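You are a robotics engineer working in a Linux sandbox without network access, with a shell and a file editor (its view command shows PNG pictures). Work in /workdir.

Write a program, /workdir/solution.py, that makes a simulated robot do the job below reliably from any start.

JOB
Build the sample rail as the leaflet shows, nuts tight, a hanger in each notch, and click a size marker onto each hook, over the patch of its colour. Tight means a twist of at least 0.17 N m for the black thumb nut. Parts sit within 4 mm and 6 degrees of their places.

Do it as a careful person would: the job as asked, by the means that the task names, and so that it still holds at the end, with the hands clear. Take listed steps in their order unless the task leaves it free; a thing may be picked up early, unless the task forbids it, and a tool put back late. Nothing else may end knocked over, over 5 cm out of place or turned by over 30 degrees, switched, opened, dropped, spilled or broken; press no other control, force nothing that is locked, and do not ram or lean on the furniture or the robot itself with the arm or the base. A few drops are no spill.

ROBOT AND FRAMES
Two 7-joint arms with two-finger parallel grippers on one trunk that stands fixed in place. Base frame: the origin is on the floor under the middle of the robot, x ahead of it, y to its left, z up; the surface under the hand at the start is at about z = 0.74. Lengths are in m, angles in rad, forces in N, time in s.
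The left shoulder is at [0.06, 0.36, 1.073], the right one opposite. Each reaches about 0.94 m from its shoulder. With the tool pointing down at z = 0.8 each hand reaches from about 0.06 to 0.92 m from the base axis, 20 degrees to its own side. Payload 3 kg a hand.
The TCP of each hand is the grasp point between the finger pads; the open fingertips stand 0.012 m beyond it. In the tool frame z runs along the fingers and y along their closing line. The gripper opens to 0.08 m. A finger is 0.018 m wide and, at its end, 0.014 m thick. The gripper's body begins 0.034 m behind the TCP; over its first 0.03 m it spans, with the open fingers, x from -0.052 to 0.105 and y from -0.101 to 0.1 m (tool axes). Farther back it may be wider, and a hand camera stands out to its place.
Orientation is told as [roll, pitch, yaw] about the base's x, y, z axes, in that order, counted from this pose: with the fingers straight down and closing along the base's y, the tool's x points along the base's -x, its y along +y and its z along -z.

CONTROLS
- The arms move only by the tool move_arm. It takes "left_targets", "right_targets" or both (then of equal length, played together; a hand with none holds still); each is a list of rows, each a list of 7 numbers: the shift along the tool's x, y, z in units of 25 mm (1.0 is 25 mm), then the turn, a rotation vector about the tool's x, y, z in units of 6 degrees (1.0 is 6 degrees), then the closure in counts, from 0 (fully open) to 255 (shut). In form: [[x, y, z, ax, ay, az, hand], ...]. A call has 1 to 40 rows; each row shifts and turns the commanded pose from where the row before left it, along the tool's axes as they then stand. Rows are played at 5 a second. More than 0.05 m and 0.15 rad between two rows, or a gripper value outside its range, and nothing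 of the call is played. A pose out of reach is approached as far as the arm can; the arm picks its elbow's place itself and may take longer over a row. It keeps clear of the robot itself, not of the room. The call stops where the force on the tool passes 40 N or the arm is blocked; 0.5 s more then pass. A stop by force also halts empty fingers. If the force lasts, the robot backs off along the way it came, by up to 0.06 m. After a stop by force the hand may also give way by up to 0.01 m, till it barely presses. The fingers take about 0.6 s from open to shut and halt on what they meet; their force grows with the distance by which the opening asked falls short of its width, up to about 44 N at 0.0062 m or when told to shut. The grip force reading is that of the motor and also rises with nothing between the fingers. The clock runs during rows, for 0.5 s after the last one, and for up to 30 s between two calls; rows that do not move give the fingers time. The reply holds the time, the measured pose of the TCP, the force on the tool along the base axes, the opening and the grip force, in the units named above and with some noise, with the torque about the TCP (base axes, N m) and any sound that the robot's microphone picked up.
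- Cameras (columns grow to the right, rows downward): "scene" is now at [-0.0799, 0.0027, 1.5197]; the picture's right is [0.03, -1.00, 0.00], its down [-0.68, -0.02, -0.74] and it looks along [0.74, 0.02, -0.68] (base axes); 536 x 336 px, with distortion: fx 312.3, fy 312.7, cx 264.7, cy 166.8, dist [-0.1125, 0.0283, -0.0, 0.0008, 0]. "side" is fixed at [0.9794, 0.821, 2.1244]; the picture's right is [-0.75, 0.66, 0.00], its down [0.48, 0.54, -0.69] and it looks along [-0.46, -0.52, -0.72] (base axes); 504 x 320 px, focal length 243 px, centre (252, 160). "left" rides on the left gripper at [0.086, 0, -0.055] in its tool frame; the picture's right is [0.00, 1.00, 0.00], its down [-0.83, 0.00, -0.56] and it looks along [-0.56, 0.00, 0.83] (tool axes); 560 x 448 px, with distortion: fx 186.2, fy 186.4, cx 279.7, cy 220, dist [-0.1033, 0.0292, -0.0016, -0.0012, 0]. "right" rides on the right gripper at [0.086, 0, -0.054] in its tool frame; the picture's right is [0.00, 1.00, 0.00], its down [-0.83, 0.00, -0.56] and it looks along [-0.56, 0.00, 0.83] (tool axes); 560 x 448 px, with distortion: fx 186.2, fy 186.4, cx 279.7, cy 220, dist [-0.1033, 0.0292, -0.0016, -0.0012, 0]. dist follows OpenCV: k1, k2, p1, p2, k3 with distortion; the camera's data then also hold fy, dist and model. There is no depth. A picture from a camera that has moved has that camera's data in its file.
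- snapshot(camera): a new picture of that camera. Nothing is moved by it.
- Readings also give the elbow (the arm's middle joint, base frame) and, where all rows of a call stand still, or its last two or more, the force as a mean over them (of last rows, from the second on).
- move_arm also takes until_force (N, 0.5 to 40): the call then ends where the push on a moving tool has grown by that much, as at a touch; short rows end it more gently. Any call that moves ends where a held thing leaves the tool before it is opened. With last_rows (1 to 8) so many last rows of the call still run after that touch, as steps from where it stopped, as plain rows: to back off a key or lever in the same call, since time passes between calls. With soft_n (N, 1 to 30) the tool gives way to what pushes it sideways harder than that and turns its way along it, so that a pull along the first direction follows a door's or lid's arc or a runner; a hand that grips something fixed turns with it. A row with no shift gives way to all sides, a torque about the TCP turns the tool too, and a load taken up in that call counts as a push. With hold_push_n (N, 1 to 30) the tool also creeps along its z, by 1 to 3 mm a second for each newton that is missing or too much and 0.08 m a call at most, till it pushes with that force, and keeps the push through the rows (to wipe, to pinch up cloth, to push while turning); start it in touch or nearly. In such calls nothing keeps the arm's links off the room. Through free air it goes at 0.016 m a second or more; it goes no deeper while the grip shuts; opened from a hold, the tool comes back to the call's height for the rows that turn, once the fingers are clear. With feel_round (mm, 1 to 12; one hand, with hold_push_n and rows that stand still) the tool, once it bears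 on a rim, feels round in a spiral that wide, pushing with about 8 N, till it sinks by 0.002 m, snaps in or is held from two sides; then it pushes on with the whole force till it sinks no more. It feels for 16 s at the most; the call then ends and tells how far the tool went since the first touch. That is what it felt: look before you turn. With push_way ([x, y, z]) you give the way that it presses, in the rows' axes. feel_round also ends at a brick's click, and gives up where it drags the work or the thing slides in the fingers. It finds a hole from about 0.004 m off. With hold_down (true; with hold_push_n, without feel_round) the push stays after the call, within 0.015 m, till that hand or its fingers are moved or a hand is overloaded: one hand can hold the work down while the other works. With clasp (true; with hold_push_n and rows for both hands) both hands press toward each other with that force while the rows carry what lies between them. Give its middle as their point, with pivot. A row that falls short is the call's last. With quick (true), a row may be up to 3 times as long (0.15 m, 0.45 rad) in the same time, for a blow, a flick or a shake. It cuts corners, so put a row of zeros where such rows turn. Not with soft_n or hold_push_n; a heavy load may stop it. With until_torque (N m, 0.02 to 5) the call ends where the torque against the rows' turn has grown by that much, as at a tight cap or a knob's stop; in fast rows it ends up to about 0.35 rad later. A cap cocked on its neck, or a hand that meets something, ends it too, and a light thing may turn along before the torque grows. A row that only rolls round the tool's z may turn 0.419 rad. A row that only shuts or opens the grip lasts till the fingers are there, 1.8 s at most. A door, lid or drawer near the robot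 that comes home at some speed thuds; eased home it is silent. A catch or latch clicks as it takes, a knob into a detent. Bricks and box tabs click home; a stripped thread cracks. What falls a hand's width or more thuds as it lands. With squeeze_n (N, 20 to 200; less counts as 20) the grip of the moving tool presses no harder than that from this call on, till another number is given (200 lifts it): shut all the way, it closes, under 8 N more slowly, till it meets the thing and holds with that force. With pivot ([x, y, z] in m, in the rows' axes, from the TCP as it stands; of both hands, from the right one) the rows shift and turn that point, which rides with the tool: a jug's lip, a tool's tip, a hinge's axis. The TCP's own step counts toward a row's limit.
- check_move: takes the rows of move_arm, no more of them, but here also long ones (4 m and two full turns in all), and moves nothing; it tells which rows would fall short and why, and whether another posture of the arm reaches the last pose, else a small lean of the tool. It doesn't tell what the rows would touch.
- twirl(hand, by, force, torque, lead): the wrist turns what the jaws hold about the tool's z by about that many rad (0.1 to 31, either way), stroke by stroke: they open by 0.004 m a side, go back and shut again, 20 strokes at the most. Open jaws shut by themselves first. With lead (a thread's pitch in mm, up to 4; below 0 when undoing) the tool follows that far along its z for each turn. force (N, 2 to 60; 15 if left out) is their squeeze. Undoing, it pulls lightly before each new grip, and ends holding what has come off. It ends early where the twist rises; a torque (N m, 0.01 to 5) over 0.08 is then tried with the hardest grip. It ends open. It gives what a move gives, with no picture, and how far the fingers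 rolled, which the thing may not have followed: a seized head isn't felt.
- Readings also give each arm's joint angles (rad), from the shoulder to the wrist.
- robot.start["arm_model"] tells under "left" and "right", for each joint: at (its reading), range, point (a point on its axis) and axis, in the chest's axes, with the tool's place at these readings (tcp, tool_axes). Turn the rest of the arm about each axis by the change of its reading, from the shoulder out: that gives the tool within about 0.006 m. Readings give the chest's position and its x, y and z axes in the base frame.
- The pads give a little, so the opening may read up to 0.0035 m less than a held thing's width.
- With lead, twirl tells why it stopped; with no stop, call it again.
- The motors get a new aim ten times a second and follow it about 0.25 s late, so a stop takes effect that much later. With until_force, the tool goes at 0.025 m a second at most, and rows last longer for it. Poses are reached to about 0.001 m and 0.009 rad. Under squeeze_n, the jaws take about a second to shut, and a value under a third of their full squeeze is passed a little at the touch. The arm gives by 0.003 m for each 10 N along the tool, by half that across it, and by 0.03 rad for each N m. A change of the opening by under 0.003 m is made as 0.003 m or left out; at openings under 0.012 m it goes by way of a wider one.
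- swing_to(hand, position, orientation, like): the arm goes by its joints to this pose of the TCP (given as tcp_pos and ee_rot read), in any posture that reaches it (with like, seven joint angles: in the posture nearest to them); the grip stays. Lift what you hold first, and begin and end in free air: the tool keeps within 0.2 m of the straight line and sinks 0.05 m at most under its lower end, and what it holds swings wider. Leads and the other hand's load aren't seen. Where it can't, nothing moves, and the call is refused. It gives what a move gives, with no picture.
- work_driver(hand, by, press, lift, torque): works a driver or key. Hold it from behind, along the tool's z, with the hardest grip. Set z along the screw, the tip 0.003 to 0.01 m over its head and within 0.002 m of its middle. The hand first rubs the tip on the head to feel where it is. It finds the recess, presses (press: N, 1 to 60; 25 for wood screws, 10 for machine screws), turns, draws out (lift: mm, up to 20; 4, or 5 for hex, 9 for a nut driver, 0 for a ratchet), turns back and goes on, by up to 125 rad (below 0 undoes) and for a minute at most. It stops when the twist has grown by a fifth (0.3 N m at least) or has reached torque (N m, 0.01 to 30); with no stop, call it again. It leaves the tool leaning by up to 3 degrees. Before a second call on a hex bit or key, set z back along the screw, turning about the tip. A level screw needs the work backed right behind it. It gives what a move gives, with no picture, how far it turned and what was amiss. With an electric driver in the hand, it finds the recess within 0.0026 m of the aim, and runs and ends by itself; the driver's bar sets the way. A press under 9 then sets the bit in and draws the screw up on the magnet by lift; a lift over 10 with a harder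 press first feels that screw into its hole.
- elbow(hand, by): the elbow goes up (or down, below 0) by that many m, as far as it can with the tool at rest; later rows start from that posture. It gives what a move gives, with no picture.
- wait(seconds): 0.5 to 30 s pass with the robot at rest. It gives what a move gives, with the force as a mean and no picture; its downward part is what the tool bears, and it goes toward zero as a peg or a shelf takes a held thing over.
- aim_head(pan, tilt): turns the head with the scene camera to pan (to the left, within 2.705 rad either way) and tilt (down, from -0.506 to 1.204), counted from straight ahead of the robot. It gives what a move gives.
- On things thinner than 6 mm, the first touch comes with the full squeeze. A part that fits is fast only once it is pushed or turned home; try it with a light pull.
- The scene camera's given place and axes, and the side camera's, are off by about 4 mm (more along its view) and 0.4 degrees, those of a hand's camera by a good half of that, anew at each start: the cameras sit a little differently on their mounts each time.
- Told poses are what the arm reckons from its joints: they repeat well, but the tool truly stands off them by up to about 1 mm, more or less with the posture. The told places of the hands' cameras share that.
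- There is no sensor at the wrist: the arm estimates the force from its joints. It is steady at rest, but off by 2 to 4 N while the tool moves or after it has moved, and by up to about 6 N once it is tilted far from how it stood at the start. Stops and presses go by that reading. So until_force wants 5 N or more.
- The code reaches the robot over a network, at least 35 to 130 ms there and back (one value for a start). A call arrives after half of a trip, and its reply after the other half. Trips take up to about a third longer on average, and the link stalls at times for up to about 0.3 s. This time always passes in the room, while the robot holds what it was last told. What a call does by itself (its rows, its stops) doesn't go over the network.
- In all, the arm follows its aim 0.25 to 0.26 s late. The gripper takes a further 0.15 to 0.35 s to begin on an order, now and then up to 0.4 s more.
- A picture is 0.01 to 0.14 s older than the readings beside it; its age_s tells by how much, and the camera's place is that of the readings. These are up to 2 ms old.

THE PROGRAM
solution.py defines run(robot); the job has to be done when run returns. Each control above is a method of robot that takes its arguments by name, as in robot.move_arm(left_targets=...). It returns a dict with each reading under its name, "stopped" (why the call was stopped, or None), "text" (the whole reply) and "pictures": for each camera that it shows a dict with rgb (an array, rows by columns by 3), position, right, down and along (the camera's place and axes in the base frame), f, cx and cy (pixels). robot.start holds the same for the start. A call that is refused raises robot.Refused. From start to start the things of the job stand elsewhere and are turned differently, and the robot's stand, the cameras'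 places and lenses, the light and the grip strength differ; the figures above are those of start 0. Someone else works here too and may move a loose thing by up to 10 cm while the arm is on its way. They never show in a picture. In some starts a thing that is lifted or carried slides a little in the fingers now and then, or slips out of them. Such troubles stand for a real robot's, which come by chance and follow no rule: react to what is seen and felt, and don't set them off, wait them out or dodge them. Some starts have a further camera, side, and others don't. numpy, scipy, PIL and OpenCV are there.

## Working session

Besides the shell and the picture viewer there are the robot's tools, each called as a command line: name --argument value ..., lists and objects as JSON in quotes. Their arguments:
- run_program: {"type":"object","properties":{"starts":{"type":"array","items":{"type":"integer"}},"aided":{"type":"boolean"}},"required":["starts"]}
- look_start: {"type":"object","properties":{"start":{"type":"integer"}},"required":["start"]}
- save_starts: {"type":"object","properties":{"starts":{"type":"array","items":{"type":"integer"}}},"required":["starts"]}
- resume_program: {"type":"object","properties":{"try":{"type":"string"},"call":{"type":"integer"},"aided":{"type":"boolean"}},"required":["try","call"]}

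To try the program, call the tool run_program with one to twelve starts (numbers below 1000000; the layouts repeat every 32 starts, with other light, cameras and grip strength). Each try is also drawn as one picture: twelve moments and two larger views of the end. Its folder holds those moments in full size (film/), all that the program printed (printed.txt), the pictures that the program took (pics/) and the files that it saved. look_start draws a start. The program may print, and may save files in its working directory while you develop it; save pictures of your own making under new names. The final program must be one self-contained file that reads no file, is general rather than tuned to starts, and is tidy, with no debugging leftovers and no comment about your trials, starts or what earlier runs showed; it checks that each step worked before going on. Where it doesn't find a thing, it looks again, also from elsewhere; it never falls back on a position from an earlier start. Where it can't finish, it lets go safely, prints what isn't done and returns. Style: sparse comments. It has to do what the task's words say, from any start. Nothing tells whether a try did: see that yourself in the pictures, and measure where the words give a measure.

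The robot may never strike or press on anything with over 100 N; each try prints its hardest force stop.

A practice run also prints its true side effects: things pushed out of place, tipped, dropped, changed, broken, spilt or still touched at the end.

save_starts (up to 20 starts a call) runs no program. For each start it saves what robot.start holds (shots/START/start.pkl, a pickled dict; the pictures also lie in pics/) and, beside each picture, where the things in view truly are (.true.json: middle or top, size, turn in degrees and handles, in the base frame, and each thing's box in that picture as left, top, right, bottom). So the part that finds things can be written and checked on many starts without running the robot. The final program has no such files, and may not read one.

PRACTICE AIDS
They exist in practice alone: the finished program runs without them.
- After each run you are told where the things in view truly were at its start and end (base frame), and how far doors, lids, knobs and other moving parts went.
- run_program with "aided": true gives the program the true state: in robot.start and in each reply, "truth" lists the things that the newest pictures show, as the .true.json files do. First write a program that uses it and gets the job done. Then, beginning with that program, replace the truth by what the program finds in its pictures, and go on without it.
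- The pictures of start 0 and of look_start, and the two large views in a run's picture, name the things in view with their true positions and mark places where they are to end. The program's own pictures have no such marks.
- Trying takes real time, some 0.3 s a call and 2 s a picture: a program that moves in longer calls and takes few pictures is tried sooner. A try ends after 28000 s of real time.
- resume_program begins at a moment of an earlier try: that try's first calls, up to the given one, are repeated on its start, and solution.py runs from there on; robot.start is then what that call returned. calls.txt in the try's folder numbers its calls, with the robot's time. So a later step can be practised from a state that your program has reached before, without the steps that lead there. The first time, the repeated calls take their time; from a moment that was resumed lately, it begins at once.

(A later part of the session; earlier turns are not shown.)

run_program --starts '[449,452,456,459,466,469,471,472,474,476,477,479]' --aided true

```text
start 449: the program ran to its end; ended at 2063 s after 984 calls; force stops 0; side effects: rail marker4 on the floor; picture: runs/043_start449/film.png
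truly, at the start (base frame, m): rail foot middle [0.753, -0.047, 0.759], turned -15.0 degrees; rail post middle [0.709, -0.244, 0.765], turned -90.0 degrees; rail post middle [0.709, -0.292, 0.765], turned -90.0 degrees; notched rail middle [0.751, -0.196, 0.765], turned 0.0 degrees; small hanger middle [0.813, 0.435, 0.812], turned -14.0 degrees; small hanger middle [0.804, 0.4, 0.812], turned -14.0 degrees; small hanger middle [0.796, 0.365, 0.812], turned -14.0 degrees; small hanger middle [0.787, 0.33, 0.812], turned -14.0 degrees; small hanger middle [0.778, 0.295, 0.812], turned -14.0 degrees; small hanger middle [0.77, 0.26, 0.812], turned -14.0 degrees; black thumb nut middle [0.876, -0.369, 0.754], turned -130.0 degrees; black thumb nut middle [0.861, -0.296, 0.754], turned 180.0 degrees; yellow size marker middle [0.778, -0.349, 0.758], turned 0.0 degrees; orange size marker middle [0.587, -0.288, 0.756], turned -139.0 degrees; red size marker middle [0.832, -0.349, 0.758], turned 0.0 degrees; purple size marker middle [0.67, -0.349, 0.758], turned 0.0 degrees
truly, at the end (base frame, m): rail foot middle [0.666, 0.045, 0.759], turned 91.0 degrees; rail post middle [0.669, -0.103, 0.842], turned 0.0 degrees; rail post middle [0.664, 0.194, 0.842], turned 0.0 degrees; notched rail middle [0.666, 0.045, 0.918], turned 91.0 degrees; small hanger middle [0.665, 0.146, 0.872], turned -179.0 degrees; small hanger middle [0.665, 0.104, 0.872], turned -179.0 degrees; small hanger middle [0.666, 0.065, 0.872], turned -179.0 degrees; small hanger middle [0.667, 0.026, 0.872], turned -179.0 degrees; small hanger middle [0.667, -0.014, 0.872], turned -179.0 degrees; small hanger middle [0.668, -0.055, 0.872], turned -179.0 degrees; black thumb nut middle [0.664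, 0.194, 0.929], turned -79.0 degrees; black thumb nut middle [0.669, -0.103, 0.929], turned -168.0 degrees; yellow size marker middle [0.668, -0.055, 0.94], turned 1.0 degrees; orange size marker middle [0.667, -0.014, 0.94], turned 1.0 degrees; red size marker middle [0.667, 0.026, 0.94], turned 2.0 degrees; purple size marker middle [0.666, 0.065, 0.94], turned 1.0 degrees
JUDGE OK 1.3 1 5

start 452: the program ran to its end; ended at 1849 s after 843 calls; force stops 0; side effects: none; picture: runs/043_start452/film.png
truly, at the start (base frame, m): rail foot middle [0.739, -0.099, 0.759], turned 164.0 degrees; rail post middle [0.697, -0.351, 0.765], turned -87.0 degrees; rail post middle [0.699, -0.399, 0.765], turned -87.0 degrees; notched rail middle [0.736, -0.301, 0.765], turned 3.0 degrees; small hanger middle [0.745, 0.36, 0.812], turned 19.0 degrees; small hanger middle [0.757, 0.326, 0.812], turned 19.0 degrees; small hanger middle [0.769, 0.292, 0.812], turned 19.0 degrees; small hanger middle [0.78, 0.258, 0.812], turned 19.0 degrees; small hanger middle [0.792, 0.224, 0.812], turned 19.0 degrees; small hanger middle [0.804, 0.19, 0.812], turned 19.0 degrees; black thumb nut middle [0.867, -0.333, 0.754], turned -56.0 degrees; black thumb nut middle [0.83, -0.489, 0.748], turned 21.0 degrees; yellow size marker middle [0.771, -0.452, 0.758], turned 3.0 degrees; orange size marker middle [0.582, -0.395, 0.756], turned 125.0 degrees; red size marker middle [0.831, -0.391, 0.756], turned 27.0 degrees; purple size marker middle [0.63, -0.467, 0.756], turned -20.0 degrees
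truly, at the end (base frame, m): rail foot middle [0.643, -0.021, 0.759], turned 101.0 degrees; rail post middle [0.67, -0.166, 0.842], turned 11.0 degrees; rail post middle [0.615, 0.125, 0.842], turned 11.0 degrees; notched rail middle [0.643, -0.02, 0.918], turned 100.0 degrees; small hanger middle [0.626, 0.078, 0.872], turned -170.0 degrees; small hanger middle [0.633, 0.04, 0.872], turned -170.0 degrees; small hanger middle [0.64, 0.0, 0.872], turned -170.0 degrees; small hanger middle [0.646, -0.04, 0.872], turned -170.0 degrees; small hanger middle [0.653, -0.079, 0.872], turned -170.0 degrees; small hanger middle [0.66, -0.118, 0.872], turned -170.0 degrees; black thumb nut middle [0.67, -0.166, 0.929], turned -40.0 degrees; black thumb nut middle [0.615, 0.125, 0.929], turned 96.0 degrees; yellow size marker middle [0.66, -0.118, 0.94], turned 9.0 degrees; orange size marker middle [0.653, -0.079, 0.94], turned -170.0 degrees; red size marker middle [0.646, -0.04, 0.94], turned 10.0 degrees; purple size marker middle [0.64, 0.0, 0.94], turned 10.0 degrees
JUDGE OK 2.6 2 0

start 456: the program ran to its end; ended at 1973 s after 904 calls; force stops 0; side effects: none; picture: runs/043_start456/film.png
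truly, at the start (base frame, m): rail foot middle [0.758, 0.012, 0.759], turned 38.0 degrees; rail post middle [0.713, -0.25, 0.765], turned -90.0 degrees; rail post middle [0.713, -0.298, 0.765], turned -90.0 degrees; notched rail middle [0.755, -0.202, 0.765], turned 0.0 degrees; small hanger middle [0.759, 0.462, 0.812], turned -6.0 degrees; small hanger middle [0.755, 0.426, 0.812], turned -6.0 degrees; small hanger middle [0.751, 0.39, 0.812], turned -6.0 degrees; small hanger middle [0.747, 0.354, 0.812], turned -6.0 degrees; small hanger middle [0.743, 0.319, 0.812], turned -6.0 degrees; small hanger middle [0.739, 0.283, 0.812], turned -6.0 degrees; black thumb nut middle [0.865, -0.248, 0.754], turned 180.0 degrees; black thumb nut middle [0.865, -0.302, 0.754], turned 180.0 degrees; yellow size marker middle [0.797, -0.335, 0.756], turned -104.0 degrees; orange size marker middle [0.585, -0.377, 0.754], turned 123.0 degrees; red size marker middle [0.765, -0.396, 0.753], turned 82.0 degrees; purple size marker middle [0.649, -0.395, 0.753], turned 52.0 degrees
truly, at the end (base frame, m): rail foot middle [0.671, 0.048, 0.759], turned 89.0 degrees; rail post middle [0.669, -0.1, 0.842], turned -1.0 degrees; rail post middle [0.673, 0.196, 0.842], turned -1.0 degrees; notched rail middle [0.672, 0.049, 0.918], turned 89.0 degrees; small hanger middle [0.674, 0.15, 0.872], turned 179.0 degrees; small hanger middle [0.673, 0.109, 0.872], turned 179.0 degrees; small hanger middle [0.672, 0.07, 0.872], turned 180.0 degrees; small hanger middle [0.671, 0.03, 0.872], turned 179.0 degrees; small hanger middle [0.671, -0.011, 0.872], turned 179.0 degrees; small hanger middle [0.671, -0.05, 0.872], turned 179.0 degrees; black thumb nut middle [0.669, -0.1, 0.929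], turned 131.0 degrees; black thumb nut middle [0.673, 0.196, 0.929], turned -139.0 degrees; yellow size marker middle [0.671, -0.05, 0.94], turned 179.0 degrees; orange size marker middle [0.671, -0.011, 0.94], turned 179.0 degrees; red size marker middle [0.671, 0.03, 0.94], turned 179.0 degrees; purple size marker middle [0.673, 0.07, 0.94], turned 0.0 degrees
JUDGE OK 2.6 1 1

start 459: the program ran to its end; ended at 2121 s after 1606 calls; force stops 0; side effects: none; picture: runs/043_start459/film.png
truly, at the start (base frame, m): rail foot middle [0.754, -0.061, 0.759], turned -82.0 degrees; rail post middle [0.703, -0.347, 0.765], turned -90.0 degrees; rail post middle [0.703, -0.395, 0.765], turned -90.0 degrees; notched rail middle [0.745, -0.299, 0.765], turned 0.0 degrees; small hanger middle [0.777, 0.362, 0.812], turned -19.0 degrees; small hanger middle [0.766, 0.328, 0.812], turned -19.0 degrees; small hanger middle [0.754, 0.294, 0.812], turned -19.0 degrees; small hanger middle [0.743, 0.26, 0.812], turned -19.0 degrees; small hanger middle [0.731, 0.226, 0.812], turned -19.0 degrees; small hanger middle [0.72, 0.192, 0.812], turned -19.0 degrees; black thumb nut middle [0.843, -0.345, 0.754], turned 8.0 degrees; black thumb nut middle [0.855, -0.398, 0.754], turned -180.0 degrees; yellow size marker middle [0.668, -0.5, 0.751], turned -146.0 degrees; orange size marker middle [0.586, -0.473, 0.756], turned -17.0 degrees; red size marker middle [0.777, -0.495, 0.753], turned -122.0 degrees; purple size marker middle [0.664, -0.452, 0.758], turned 0.0 degrees
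truly, at the end (base frame, m): rail foot middle [0.634, -0.019, 0.759], turned 91.0 degrees; rail post middle [0.636, -0.166, 0.842], turned 0.0 degrees; rail post middle [0.632, 0.129, 0.842], turned 1.0 degrees; notched rail middle [0.635, -0.019, 0.918], turned 91.0 degrees; small hanger middle [0.777, 0.362, 0.812], turned -19.0 degrees; small hanger middle [0.766, 0.328, 0.812], turned -19.0 degrees; small hanger middle [0.754, 0.294, 0.812], turned -19.0 degrees; small hanger middle [0.743, 0.26, 0.812], turned -19.0 degrees; small hanger middle [0.731, 0.226, 0.812], turned -19.0 degrees; small hanger middle [0.72, 0.192, 0.812], turned -19.0 degrees; black thumb nut middle [0.636, -0.166, 0.935], turned -164.0 degrees; black thumb nut middle [0.855, -0.398, 0.754], turned -180.0 degrees; yellow size marker middle [0.668, -0.5, 0.751], turned -146.0 degrees; orange size marker middle [0.586, -0.473, 0.756], turned -17.0 degrees; red size marker middle [0.777, -0.495, 0.753], turned -122.0 degrees; purple size marker middle [0.664, -0.452, 0.758], turned 0.0 degrees
JUDGE ['nut[1.0, 1.0, 6.0]a0t0', 'nut[-295.0, 1.0, 6.0]a0t0'] 1.1 1 108

start 466: the program ran to its end; ended at 2250 s after 1091 calls; force stops 1, the hardest at 46 N; side effects: none; picture: runs/043_start466/film.png
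truly, at the start (base frame, m): rail foot middle [0.751, 0.037, 0.759], turned -108.0 degrees; rail post middle [0.713, -0.25, 0.765], turned -90.0 degrees; rail post middle [0.713, -0.298, 0.765], turned -90.0 degrees; notched rail middle [0.755, -0.202, 0.765], turned 0.0 degrees; small hanger middle [0.725, 0.466, 0.812], turned -2.0 degrees; small hanger middle [0.724, 0.43, 0.812], turned -2.0 degrees; small hanger middle [0.723, 0.394, 0.812], turned -2.0 degrees; small hanger middle [0.721, 0.358, 0.812], turned -2.0 degrees; small hanger middle [0.72, 0.322, 0.812], turned -2.0 degrees; small hanger middle [0.719, 0.286, 0.812], turned -2.0 degrees; black thumb nut middle [0.865, -0.248, 0.754], turned 180.0 degrees; black thumb nut middle [0.865, -0.302, 0.754], turned 180.0 degrees; yellow size marker middle [0.716, -0.343, 0.756], turned -91.0 degrees; orange size marker middle [0.614, -0.384, 0.756], turned 0.0 degrees; red size marker middle [0.836, -0.355, 0.758], turned 0.0 degrees; purple size marker middle [0.721, -0.398, 0.753], turned 111.0 degrees
truly, at the end (base frame, m): rail foot middle [0.663, 0.052, 0.759], turned 98.0 degrees; rail post middle [0.685, -0.094, 0.842], turned 8.0 degrees; rail post middle [0.642, 0.198, 0.842], turned 7.0 degrees; notched rail middle [0.663, 0.053, 0.918], turned 99.0 degrees; small hanger middle [0.649, 0.151, 0.872], turned -171.0 degrees; small hanger middle [0.66, 0.073, 0.872], turned -171.0 degrees; small hanger middle [0.654, 0.112, 0.872], turned -171.0 degrees; small hanger middle [0.666, 0.033, 0.872], turned -171.0 degrees; small hanger middle [0.673, -0.005, 0.872], turned -171.0 degrees; small hanger middle [0.679, -0.046, 0.872], turned -171.0 degrees; black thumb nut middle [0.685, -0.094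, 0.929], turned 115.0 degrees; black thumb nut middle [0.642, 0.198, 0.929], turned -136.0 degrees; yellow size marker middle [0.679, -0.046, 0.94], turned -171.0 degrees; orange size marker middle [0.673, -0.005, 0.94], turned 9.0 degrees; red size marker middle [0.666, 0.033, 0.94], turned 9.0 degrees; purple size marker middle [0.66, 0.073, 0.94], turned -171.0 degrees
JUDGE OK 2.9 1 4

start 469: the program ran to its end; ended at 1809 s after 878 calls; force stops 0; side effects: none; picture: runs/043_start469/film.png
truly, at the start (base frame, m): rail foot middle [0.718, 0.039, 0.759], turned -58.0 degrees; rail post middle [0.72, -0.249, 0.765], turned -91.0 degrees; rail post middle [0.719, -0.297, 0.765], turned -91.0 degrees; notched rail middle [0.762, -0.202, 0.765], turned -1.0 degrees; small hanger middle [0.788, 0.468, 0.812], turned 5.0 degrees; small hanger middle [0.791, 0.433, 0.812], turned 5.0 degrees; small hanger middle [0.794, 0.397, 0.812], turned 5.0 degrees; small hanger middle [0.797, 0.361, 0.812], turned 5.0 degrees; small hanger middle [0.8, 0.325, 0.812], turned 5.0 degrees; small hanger middle [0.803, 0.289, 0.812], turned 5.0 degrees; black thumb nut middle [0.872, -0.249, 0.754], turned 179.0 degrees; black thumb nut middle [0.852, -0.323, 0.754], turned 51.0 degrees; yellow size marker middle [0.785, -0.382, 0.756], turned -136.0 degrees; orange size marker middle [0.605, -0.376, 0.756], turned 174.0 degrees; red size marker middle [0.849, -0.381, 0.756], turned 67.0 degrees; purple size marker middle [0.679, -0.354, 0.758], turned -1.0 degrees
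truly, at the end (base frame, m): rail foot middle [0.659, 0.042, 0.759], turned 87.0 degrees; rail post middle [0.653, -0.106, 0.842], turned -3.0 degrees; rail post middle [0.666, 0.19, 0.842], turned -94.0 degrees; notched rail middle [0.659, 0.043, 0.918], turned 87.0 degrees; small hanger middle [0.664, 0.142, 0.872], turned 177.0 degrees; small hanger middle [0.662, 0.102, 0.872], turned 177.0 degrees; small hanger middle [0.659, 0.062, 0.872], turned 177.0 degrees; small hanger middle [0.657, 0.021, 0.872], turned 177.0 degrees; small hanger middle [0.655, -0.018, 0.872], turned 177.0 degrees; small hanger middle [0.654, -0.057, 0.872], turned 177.0 degrees; black thumb nut middle [0.653, -0.106, 0.929], turned 134.0 degrees; black thumb nut middle [0.666, 0.19, 0.929], turned 87.0 degrees; yellow size marker middle [0.654, -0.057, 0.94], turned 177.0 degrees; orange size marker middle [0.655, -0.018, 0.94], turned 177.0 degrees; red size marker middle [0.657, 0.021, 0.94], turned 178.0 degrees; purple size marker middle [0.659, 0.062, 0.94], turned -3.0 degrees
JUDGE OK 1.8 1 0

start 471: the program ran to its end; ended at 1655 s after 812 calls; force stops 0; side effects: none; picture: runs/043_start471/film.png
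truly, at the start (base frame, m): rail foot middle [0.76, -0.087, 0.759], turned 167.0 degrees; rail post middle [0.713, -0.35, 0.765], turned -90.0 degrees; rail post middle [0.713, -0.398, 0.765], turned -90.0 degrees; notched rail middle [0.755, -0.302, 0.765], turned 0.0 degrees; small hanger middle [0.75, 0.365, 0.812], turned -7.0 degrees; small hanger middle [0.745, 0.329, 0.812], turned -7.0 degrees; small hanger middle [0.741, 0.293, 0.812], turned -7.0 degrees; small hanger middle [0.736, 0.258, 0.812], turned -7.0 degrees; small hanger middle [0.732, 0.222, 0.812], turned -7.0 degrees; small hanger middle [0.728, 0.186, 0.812], turned -7.0 degrees; black thumb nut middle [0.818, -0.494, 0.748], turned -137.0 degrees; black thumb nut middle [0.896, -0.4, 0.754], turned -107.0 degrees; yellow size marker middle [0.782, -0.455, 0.758], turned 0.0 degrees; orange size marker middle [0.59, -0.388, 0.756], turned 140.0 degrees; red size marker middle [0.836, -0.455, 0.758], turned 0.0 degrees; purple size marker middle [0.674, -0.455, 0.758], turned 0.0 degrees
truly, at the end (base frame, m): rail foot middle [0.638, -0.019, 0.759], turned 91.0 degrees; rail post middle [0.64, -0.167, 0.842], turned 0.0 degrees; rail post middle [0.637, 0.129, 0.842], turned -1.0 degrees; notched rail middle [0.639, -0.019, 0.918], turned 91.0 degrees; small hanger middle [0.638, 0.08, 0.872], turned -179.0 degrees; small hanger middle [0.639, 0.04, 0.872], turned -179.0 degrees; small hanger middle [0.638, 0.001, 0.872], turned -179.0 degrees; small hanger middle [0.639, -0.039, 0.872], turned -179.0 degrees; small hanger middle [0.64, -0.079, 0.872], turned -179.0 degrees; small hanger middle [0.641, -0.119, 0.872], turned -179.0 degrees; black thumb nut middle [0.637, 0.129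, 0.929], turned -59.0 degrees; black thumb nut middle [0.64, -0.167, 0.929], turned -94.0 degrees; yellow size marker middle [0.641, -0.119, 0.94], turned 1.0 degrees; orange size marker middle [0.64, -0.079, 0.94], turned -179.0 degrees; red size marker middle [0.639, -0.039, 0.94], turned 1.0 degrees; purple size marker middle [0.638, 0.001, 0.94], turned 1.0 degrees
JUDGE OK 2.3 2 0

start 472: the program ran to its end; ended at 1886 s after 846 calls; force stops 0; side effects: none; picture: runs/043_start472/film.png
truly, at the start (base frame, m): rail foot middle [0.735, -0.018, 0.759], turned 88.0 degrees; rail post middle [0.713, -0.3, 0.765], turned -90.0 degrees; rail post middle [0.713, -0.348, 0.765], turned -90.0 degrees; notched rail middle [0.755, -0.252, 0.765], turned 0.0 degrees; small hanger middle [0.77, 0.388, 0.812], turned -2.0 degrees; small hanger middle [0.769, 0.352, 0.812], turned -2.0 degrees; small hanger middle [0.767, 0.316, 0.812], turned -2.0 degrees; small hanger middle [0.766, 0.28, 0.812], turned -2.0 degrees; small hanger middle [0.764, 0.244, 0.812], turned -2.0 degrees; small hanger middle [0.763, 0.208, 0.812], turned -2.0 degrees; black thumb nut middle [0.896, -0.297, 0.754], turned -7.0 degrees; black thumb nut middle [0.836, -0.35, 0.754], turned -17.0 degrees; yellow size marker middle [0.782, -0.433, 0.756], turned 94.0 degrees; orange size marker middle [0.585, -0.339, 0.754], turned -168.0 degrees; red size marker middle [0.833, -0.432, 0.756], turned -178.0 degrees; purple size marker middle [0.674, -0.405, 0.758], turned 0.0 degrees
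truly, at the end (base frame, m): rail foot middle [0.658, -0.006, 0.759], turned 87.0 degrees; rail post middle [0.649, -0.154, 0.842], turned -4.0 degrees; rail post middle [0.666, 0.142, 0.842], turned -5.0 degrees; notched rail middle [0.658, -0.005, 0.918], turned 86.0 degrees; small hanger middle [0.664, 0.095, 0.872], turned 176.0 degrees; small hanger middle [0.661, 0.055, 0.872], turned 176.0 degrees; small hanger middle [0.659, 0.014, 0.872], turned 176.0 degrees; small hanger middle [0.657, -0.025, 0.872], turned 177.0 degrees; small hanger middle [0.654, -0.065, 0.872], turned 177.0 degrees; small hanger middle [0.652, -0.105, 0.872], turned 177.0 degrees; black thumb nut middle [0.666, 0.142, 0.929], turned 8.0 degrees; black thumb nut middle [0.649, -0.154, 0.929], turned -6.0 degrees; yellow size marker middle [0.652, -0.105, 0.94], turned -4.0 degrees; orange size marker middle [0.654, -0.065, 0.94], turned 177.0 degrees; red size marker middle [0.657, -0.025, 0.94], turned 177.0 degrees; purple size marker middle [0.659, 0.014, 0.94], turned -4.0 degrees
JUDGE OK 1.4 2 0

start 474: the program ran to its end; ended at 2040 s after 962 calls; force stops 0; side effects: none; picture: runs/043_start474/film.png
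truly, at the start (base frame, m): rail foot middle [0.751, 0.003, 0.759], turned -44.0 degrees; rail post middle [0.734, -0.295, 0.765], turned -93.0 degrees; rail post middle [0.731, -0.342, 0.765], turned -93.0 degrees; notched rail middle [0.778, -0.249, 0.765], turned -3.0 degrees; small hanger middle [0.731, 0.403, 0.812], turned -6.0 degrees; small hanger middle [0.727, 0.367, 0.812], turned -6.0 degrees; small hanger middle [0.724, 0.331, 0.812], turned -6.0 degrees; small hanger middle [0.72, 0.295, 0.812], turned -6.0 degrees; small hanger middle [0.716, 0.259, 0.812], turned -6.0 degrees; small hanger middle [0.712, 0.224, 0.812], turned -6.0 degrees; black thumb nut middle [0.885, -0.301, 0.754], turned 177.0 degrees; black thumb nut middle [0.882, -0.355, 0.754], turned 177.0 degrees; yellow size marker middle [0.801, -0.447, 0.752], turned 146.0 degrees; orange size marker middle [0.613, -0.414, 0.756], turned 18.0 degrees; red size marker middle [0.85, -0.406, 0.758], turned -3.0 degrees; purple size marker middle [0.731, -0.443, 0.751], turned 4.0 degrees
truly, at the end (base frame, m): rail foot middle [0.647, 0.003, 0.759], turned 90.0 degrees; rail post middle [0.646, -0.145, 0.842], turned 0.0 degrees; rail post middle [0.647, 0.151, 0.842], turned -90.0 degrees; notched rail middle [0.646, 0.004, 0.918], turned 90.0 degrees; small hanger middle [0.647, 0.106, 0.872], turned -180.0 degrees; small hanger middle [0.647, 0.065, 0.872], turned -180.0 degrees; small hanger middle [0.646, 0.025, 0.872], turned 180.0 degrees; small hanger middle [0.646, -0.014, 0.872], turned 179.0 degrees; small hanger middle [0.646, -0.055, 0.872], turned -180.0 degrees; small hanger middle [0.646, -0.095, 0.872], turned -180.0 degrees; black thumb nut middle [0.646,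 -0.145, 0.929], turned 129.0 degrees; black thumb nut middle [0.647, 0.151, 0.929], turned -106.0 degrees; yellow size marker middle [0.646, -0.095, 0.94], turned -180.0 degrees; orange size marker middle [0.646, -0.055, 0.94], turned 0.0 degrees; red size marker middle [0.646, -0.014, 0.94], turned -1.0 degrees; purple size marker middle [0.646, 0.025, 0.94], turned 0.0 degrees
JUDGE OK 3.2 1 2

start 476: the program ran to its end; ended at 2138 s after 1024 calls; force stops 0; side effects: none; picture: runs/043_start476/film.png
truly, at the start (base frame, m): rail foot middle [0.737, -0.097, 0.759], turned -39.0 degrees; rail post middle [0.713, -0.35, 0.765], turned -90.0 degrees; rail post middle [0.713, -0.398, 0.765], turned -90.0 degrees; notched rail middle [0.755, -0.302, 0.765], turned 0.0 degrees; small hanger middle [0.746, 0.367, 0.812], turned 19.0 degrees; small hanger middle [0.758, 0.333, 0.812], turned 19.0 degrees; small hanger middle [0.77, 0.299, 0.812], turned 19.0 degrees; small hanger middle [0.782, 0.265, 0.812], turned 19.0 degrees; small hanger middle [0.794, 0.231, 0.812], turned 19.0 degrees; small hanger middle [0.806, 0.197, 0.812], turned 19.0 degrees; black thumb nut middle [0.833, -0.348, 0.754], turned 10.0 degrees; black thumb nut middle [0.881, -0.422, 0.754], turned 162.0 degrees; yellow size marker middle [0.742, -0.435, 0.756], turned -21.0 degrees; orange size marker middle [0.619, -0.476, 0.756], turned 89.0 degrees; red size marker middle [0.896, -0.364, 0.756], turned 47.0 degrees; purple size marker middle [0.814, -0.477, 0.756], turned 2.0 degrees
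truly, at the end (base frame, m): rail foot middle [0.644, -0.047, 0.759], turned 88.0 degrees; rail post middle [0.639, -0.194, 0.842], turned -2.0 degrees; rail post middle [0.649, 0.101, 0.842], turned -2.0 degrees; notched rail middle [0.644, -0.046, 0.918], turned 89.0 degrees; small hanger middle [0.647, 0.053, 0.872], turned 179.0 degrees; small hanger middle [0.646, 0.014, 0.872], turned 178.0 degrees; small hanger middle [0.645, -0.027, 0.872], turned 178.0 degrees; small hanger middle [0.644, -0.068, 0.872], turned 179.0 degrees; small hanger middle [0.643, -0.107, 0.872], turned 179.0 degrees; small hanger middle [0.642, -0.147, 0.872], turned 178.0 degrees; black thumb nut middle [0.649, 0.101, 0.929], turned -1.0 degrees; black thumb nut middle [0.639, -0.194, 0.929], turned 173.0 degrees; yellow size marker middle [0.642, -0.147, 0.94], turned -2.0 degrees; orange size marker middle [0.643, -0.107, 0.94], turned 178.0 degrees; red size marker middle [0.644, -0.068, 0.94], turned -1.0 degrees; purple size marker middle [0.645, -0.027, 0.94], turned -2.0 degrees
JUDGE OK 1.5 1 1

start 477: the program ran to its end; ended at 1950 s after 960 calls; force stops 0; side effects: none; picture: runs/043_start477/film.png
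truly, at the start (base frame, m): rail foot middle [0.722, 0.036, 0.759], turned -66.0 degrees; rail post middle [0.701, -0.241, 0.765], turned -91.0 degrees; rail post middle [0.7, -0.289, 0.765], turned -91.0 degrees; notched rail middle [0.743, -0.193, 0.765], turned -1.0 degrees; small hanger middle [0.763, 0.449, 0.812], turned -9.0 degrees; small hanger middle [0.758, 0.414, 0.812], turned -9.0 degrees; small hanger middle [0.752, 0.378, 0.812], turned -9.0 degrees; small hanger middle [0.746, 0.343, 0.812], turned -9.0 degrees; small hanger middle [0.741, 0.307, 0.812], turned -9.0 degrees; small hanger middle [0.735, 0.272, 0.812], turned -9.0 degrees; black thumb nut middle [0.853, -0.24, 0.754], turned 179.0 degrees; black thumb nut middle [0.844, -0.3, 0.754], turned -31.0 degrees; yellow size marker middle [0.768, -0.346, 0.758], turned -1.0 degrees; orange size marker middle [0.597, -0.362, 0.756], turned 43.0 degrees; red size marker middle [0.822, -0.347, 0.758], turned -1.0 degrees; purple size marker middle [0.66, -0.345, 0.758], turned -1.0 degrees
truly, at the end (base frame, m): rail foot middle [0.654, 0.046, 0.759], turned 87.0 degrees; rail post middle [0.647, -0.101, 0.842], turned -4.0 degrees; rail post middle [0.661, 0.193, 0.842], turned -3.0 degrees; notched rail middle [0.655, 0.046, 0.918], turned 87.0 degrees; small hanger middle [0.66, 0.147, 0.872], turned 177.0 degrees; small hanger middle [0.658, 0.106, 0.872], turned 178.0 degrees; small hanger middle [0.656, 0.067, 0.872], turned 177.0 degrees; small hanger middle [0.655, 0.027, 0.872], turned 177.0 degrees; small hanger middle [0.653, -0.013, 0.872], turned 177.0 degrees; small hanger middle [0.651, -0.053, 0.872], turned 177.0 degrees; black thumb nut middle [0.647, -0.101, 0.929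], turned 132.0 degrees; black thumb nut middle [0.661, 0.193, 0.929], turned 29.0 degrees; yellow size marker middle [0.651, -0.053, 0.94], turned -3.0 degrees; orange size marker middle [0.653, -0.013, 0.94], turned 177.0 degrees; red size marker middle [0.655, 0.027, 0.94], turned -3.0 degrees; purple size marker middle [0.657, 0.067, 0.94], turned -3.0 degrees
JUDGE OK 2.4 1 1

start 479: the program ran to its end; ended at 1904 s after 882 calls; force stops 0; side effects: none; picture: runs/043_start479/film.png
truly, at the start (base frame, m): rail foot middle [0.836, 0.034, 0.759], turned 73.0 degrees; rail post middle [0.713, -0.25, 0.765], turned -90.0 degrees; rail post middle [0.713, -0.298, 0.765], turned -90.0 degrees; notched rail middle [0.755, -0.202, 0.765], turned 0.0 degrees; small hanger middle [0.764, 0.46, 0.812], turned 10.0 degrees; small hanger middle [0.77, 0.424, 0.812], turned 10.0 degrees; small hanger middle [0.777, 0.389, 0.812], turned 10.0 degrees; small hanger middle [0.783, 0.354, 0.812], turned 10.0 degrees; small hanger middle [0.789, 0.318, 0.812], turned 10.0 degrees; small hanger middle [0.795, 0.283, 0.812], turned 10.0 degrees; black thumb nut middle [0.865, -0.248, 0.754], turned 180.0 degrees; black thumb nut middle [0.865, -0.302, 0.754], turned 180.0 degrees; yellow size marker middle [0.632, -0.355, 0.756], turned 126.0 degrees; orange size marker middle [0.57, -0.327, 0.75], turned -74.0 degrees; red size marker middle [0.859, -0.398, 0.752], turned -81.0 degrees; purple size marker middle [0.711, -0.377, 0.756], turned -142.0 degrees
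truly, at the end (base frame, m): rail foot middle [0.649, 0.054, 0.759], turned 88.0 degrees; rail post middle [0.642, -0.094, 0.842], turned -2.0 degrees; rail post middle [0.655, 0.202, 0.842], turned -3.0 degrees; notched rail middle [0.649, 0.055, 0.918], turned 88.0 degrees; small hanger middle [0.653, 0.155, 0.872], turned 178.0 degrees; small hanger middle [0.651, 0.116, 0.872], turned 178.0 degrees; small hanger middle [0.65, 0.074, 0.872], turned 178.0 degrees; small hanger middle [0.649, 0.036, 0.872], turned 177.0 degrees; small hanger middle [0.648, -0.005, 0.872], turned 178.0 degrees; small hanger middle [0.646, -0.045, 0.872], turned 178.0 degrees; black thumb nut middle [0.642, -0.094, 0.929], turned -144.0 degrees; black thumb nut middle [0.655, 0.202, 0.929], turned -136.0 degrees; yellow size marker middle [0.646, -0.045, 0.94], turned 178.0 degrees; orange size marker middle [0.648, -0.005, 0.94], turned -2.0 degrees; red size marker middle [0.649, 0.036, 0.94], turned -3.0 degrees; purple size marker middle [0.65, 0.074, 0.94], turned -2.0 degrees
JUDGE OK 2.1 1 1
```

```bash
cd /workdir; ls; ls tries 2>/dev/null | tail -15; cat dev/lg.sh
```

```text
cases
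dev
pics
runs
shots
solution.py
src
start0
tests
tmp
#!/bin/bash
# lg.sh RUN [from] [to] [width]
awk -F'#' -v a=${2:-0} -v b=${3:-99999} '$1+0>=a && $1+0<=b' /workdir/runs/$1/log.txt | grep -v "judge\|swing \|elbow\|as much as was asked" | sed 's/\.0\b//g; s/, /,/g; s/; the commanded pose[^]]*//; s/  */ /g; s/foot\[.*pegs\[[^]]*\]//' | cut -c1-${4:-170}
```

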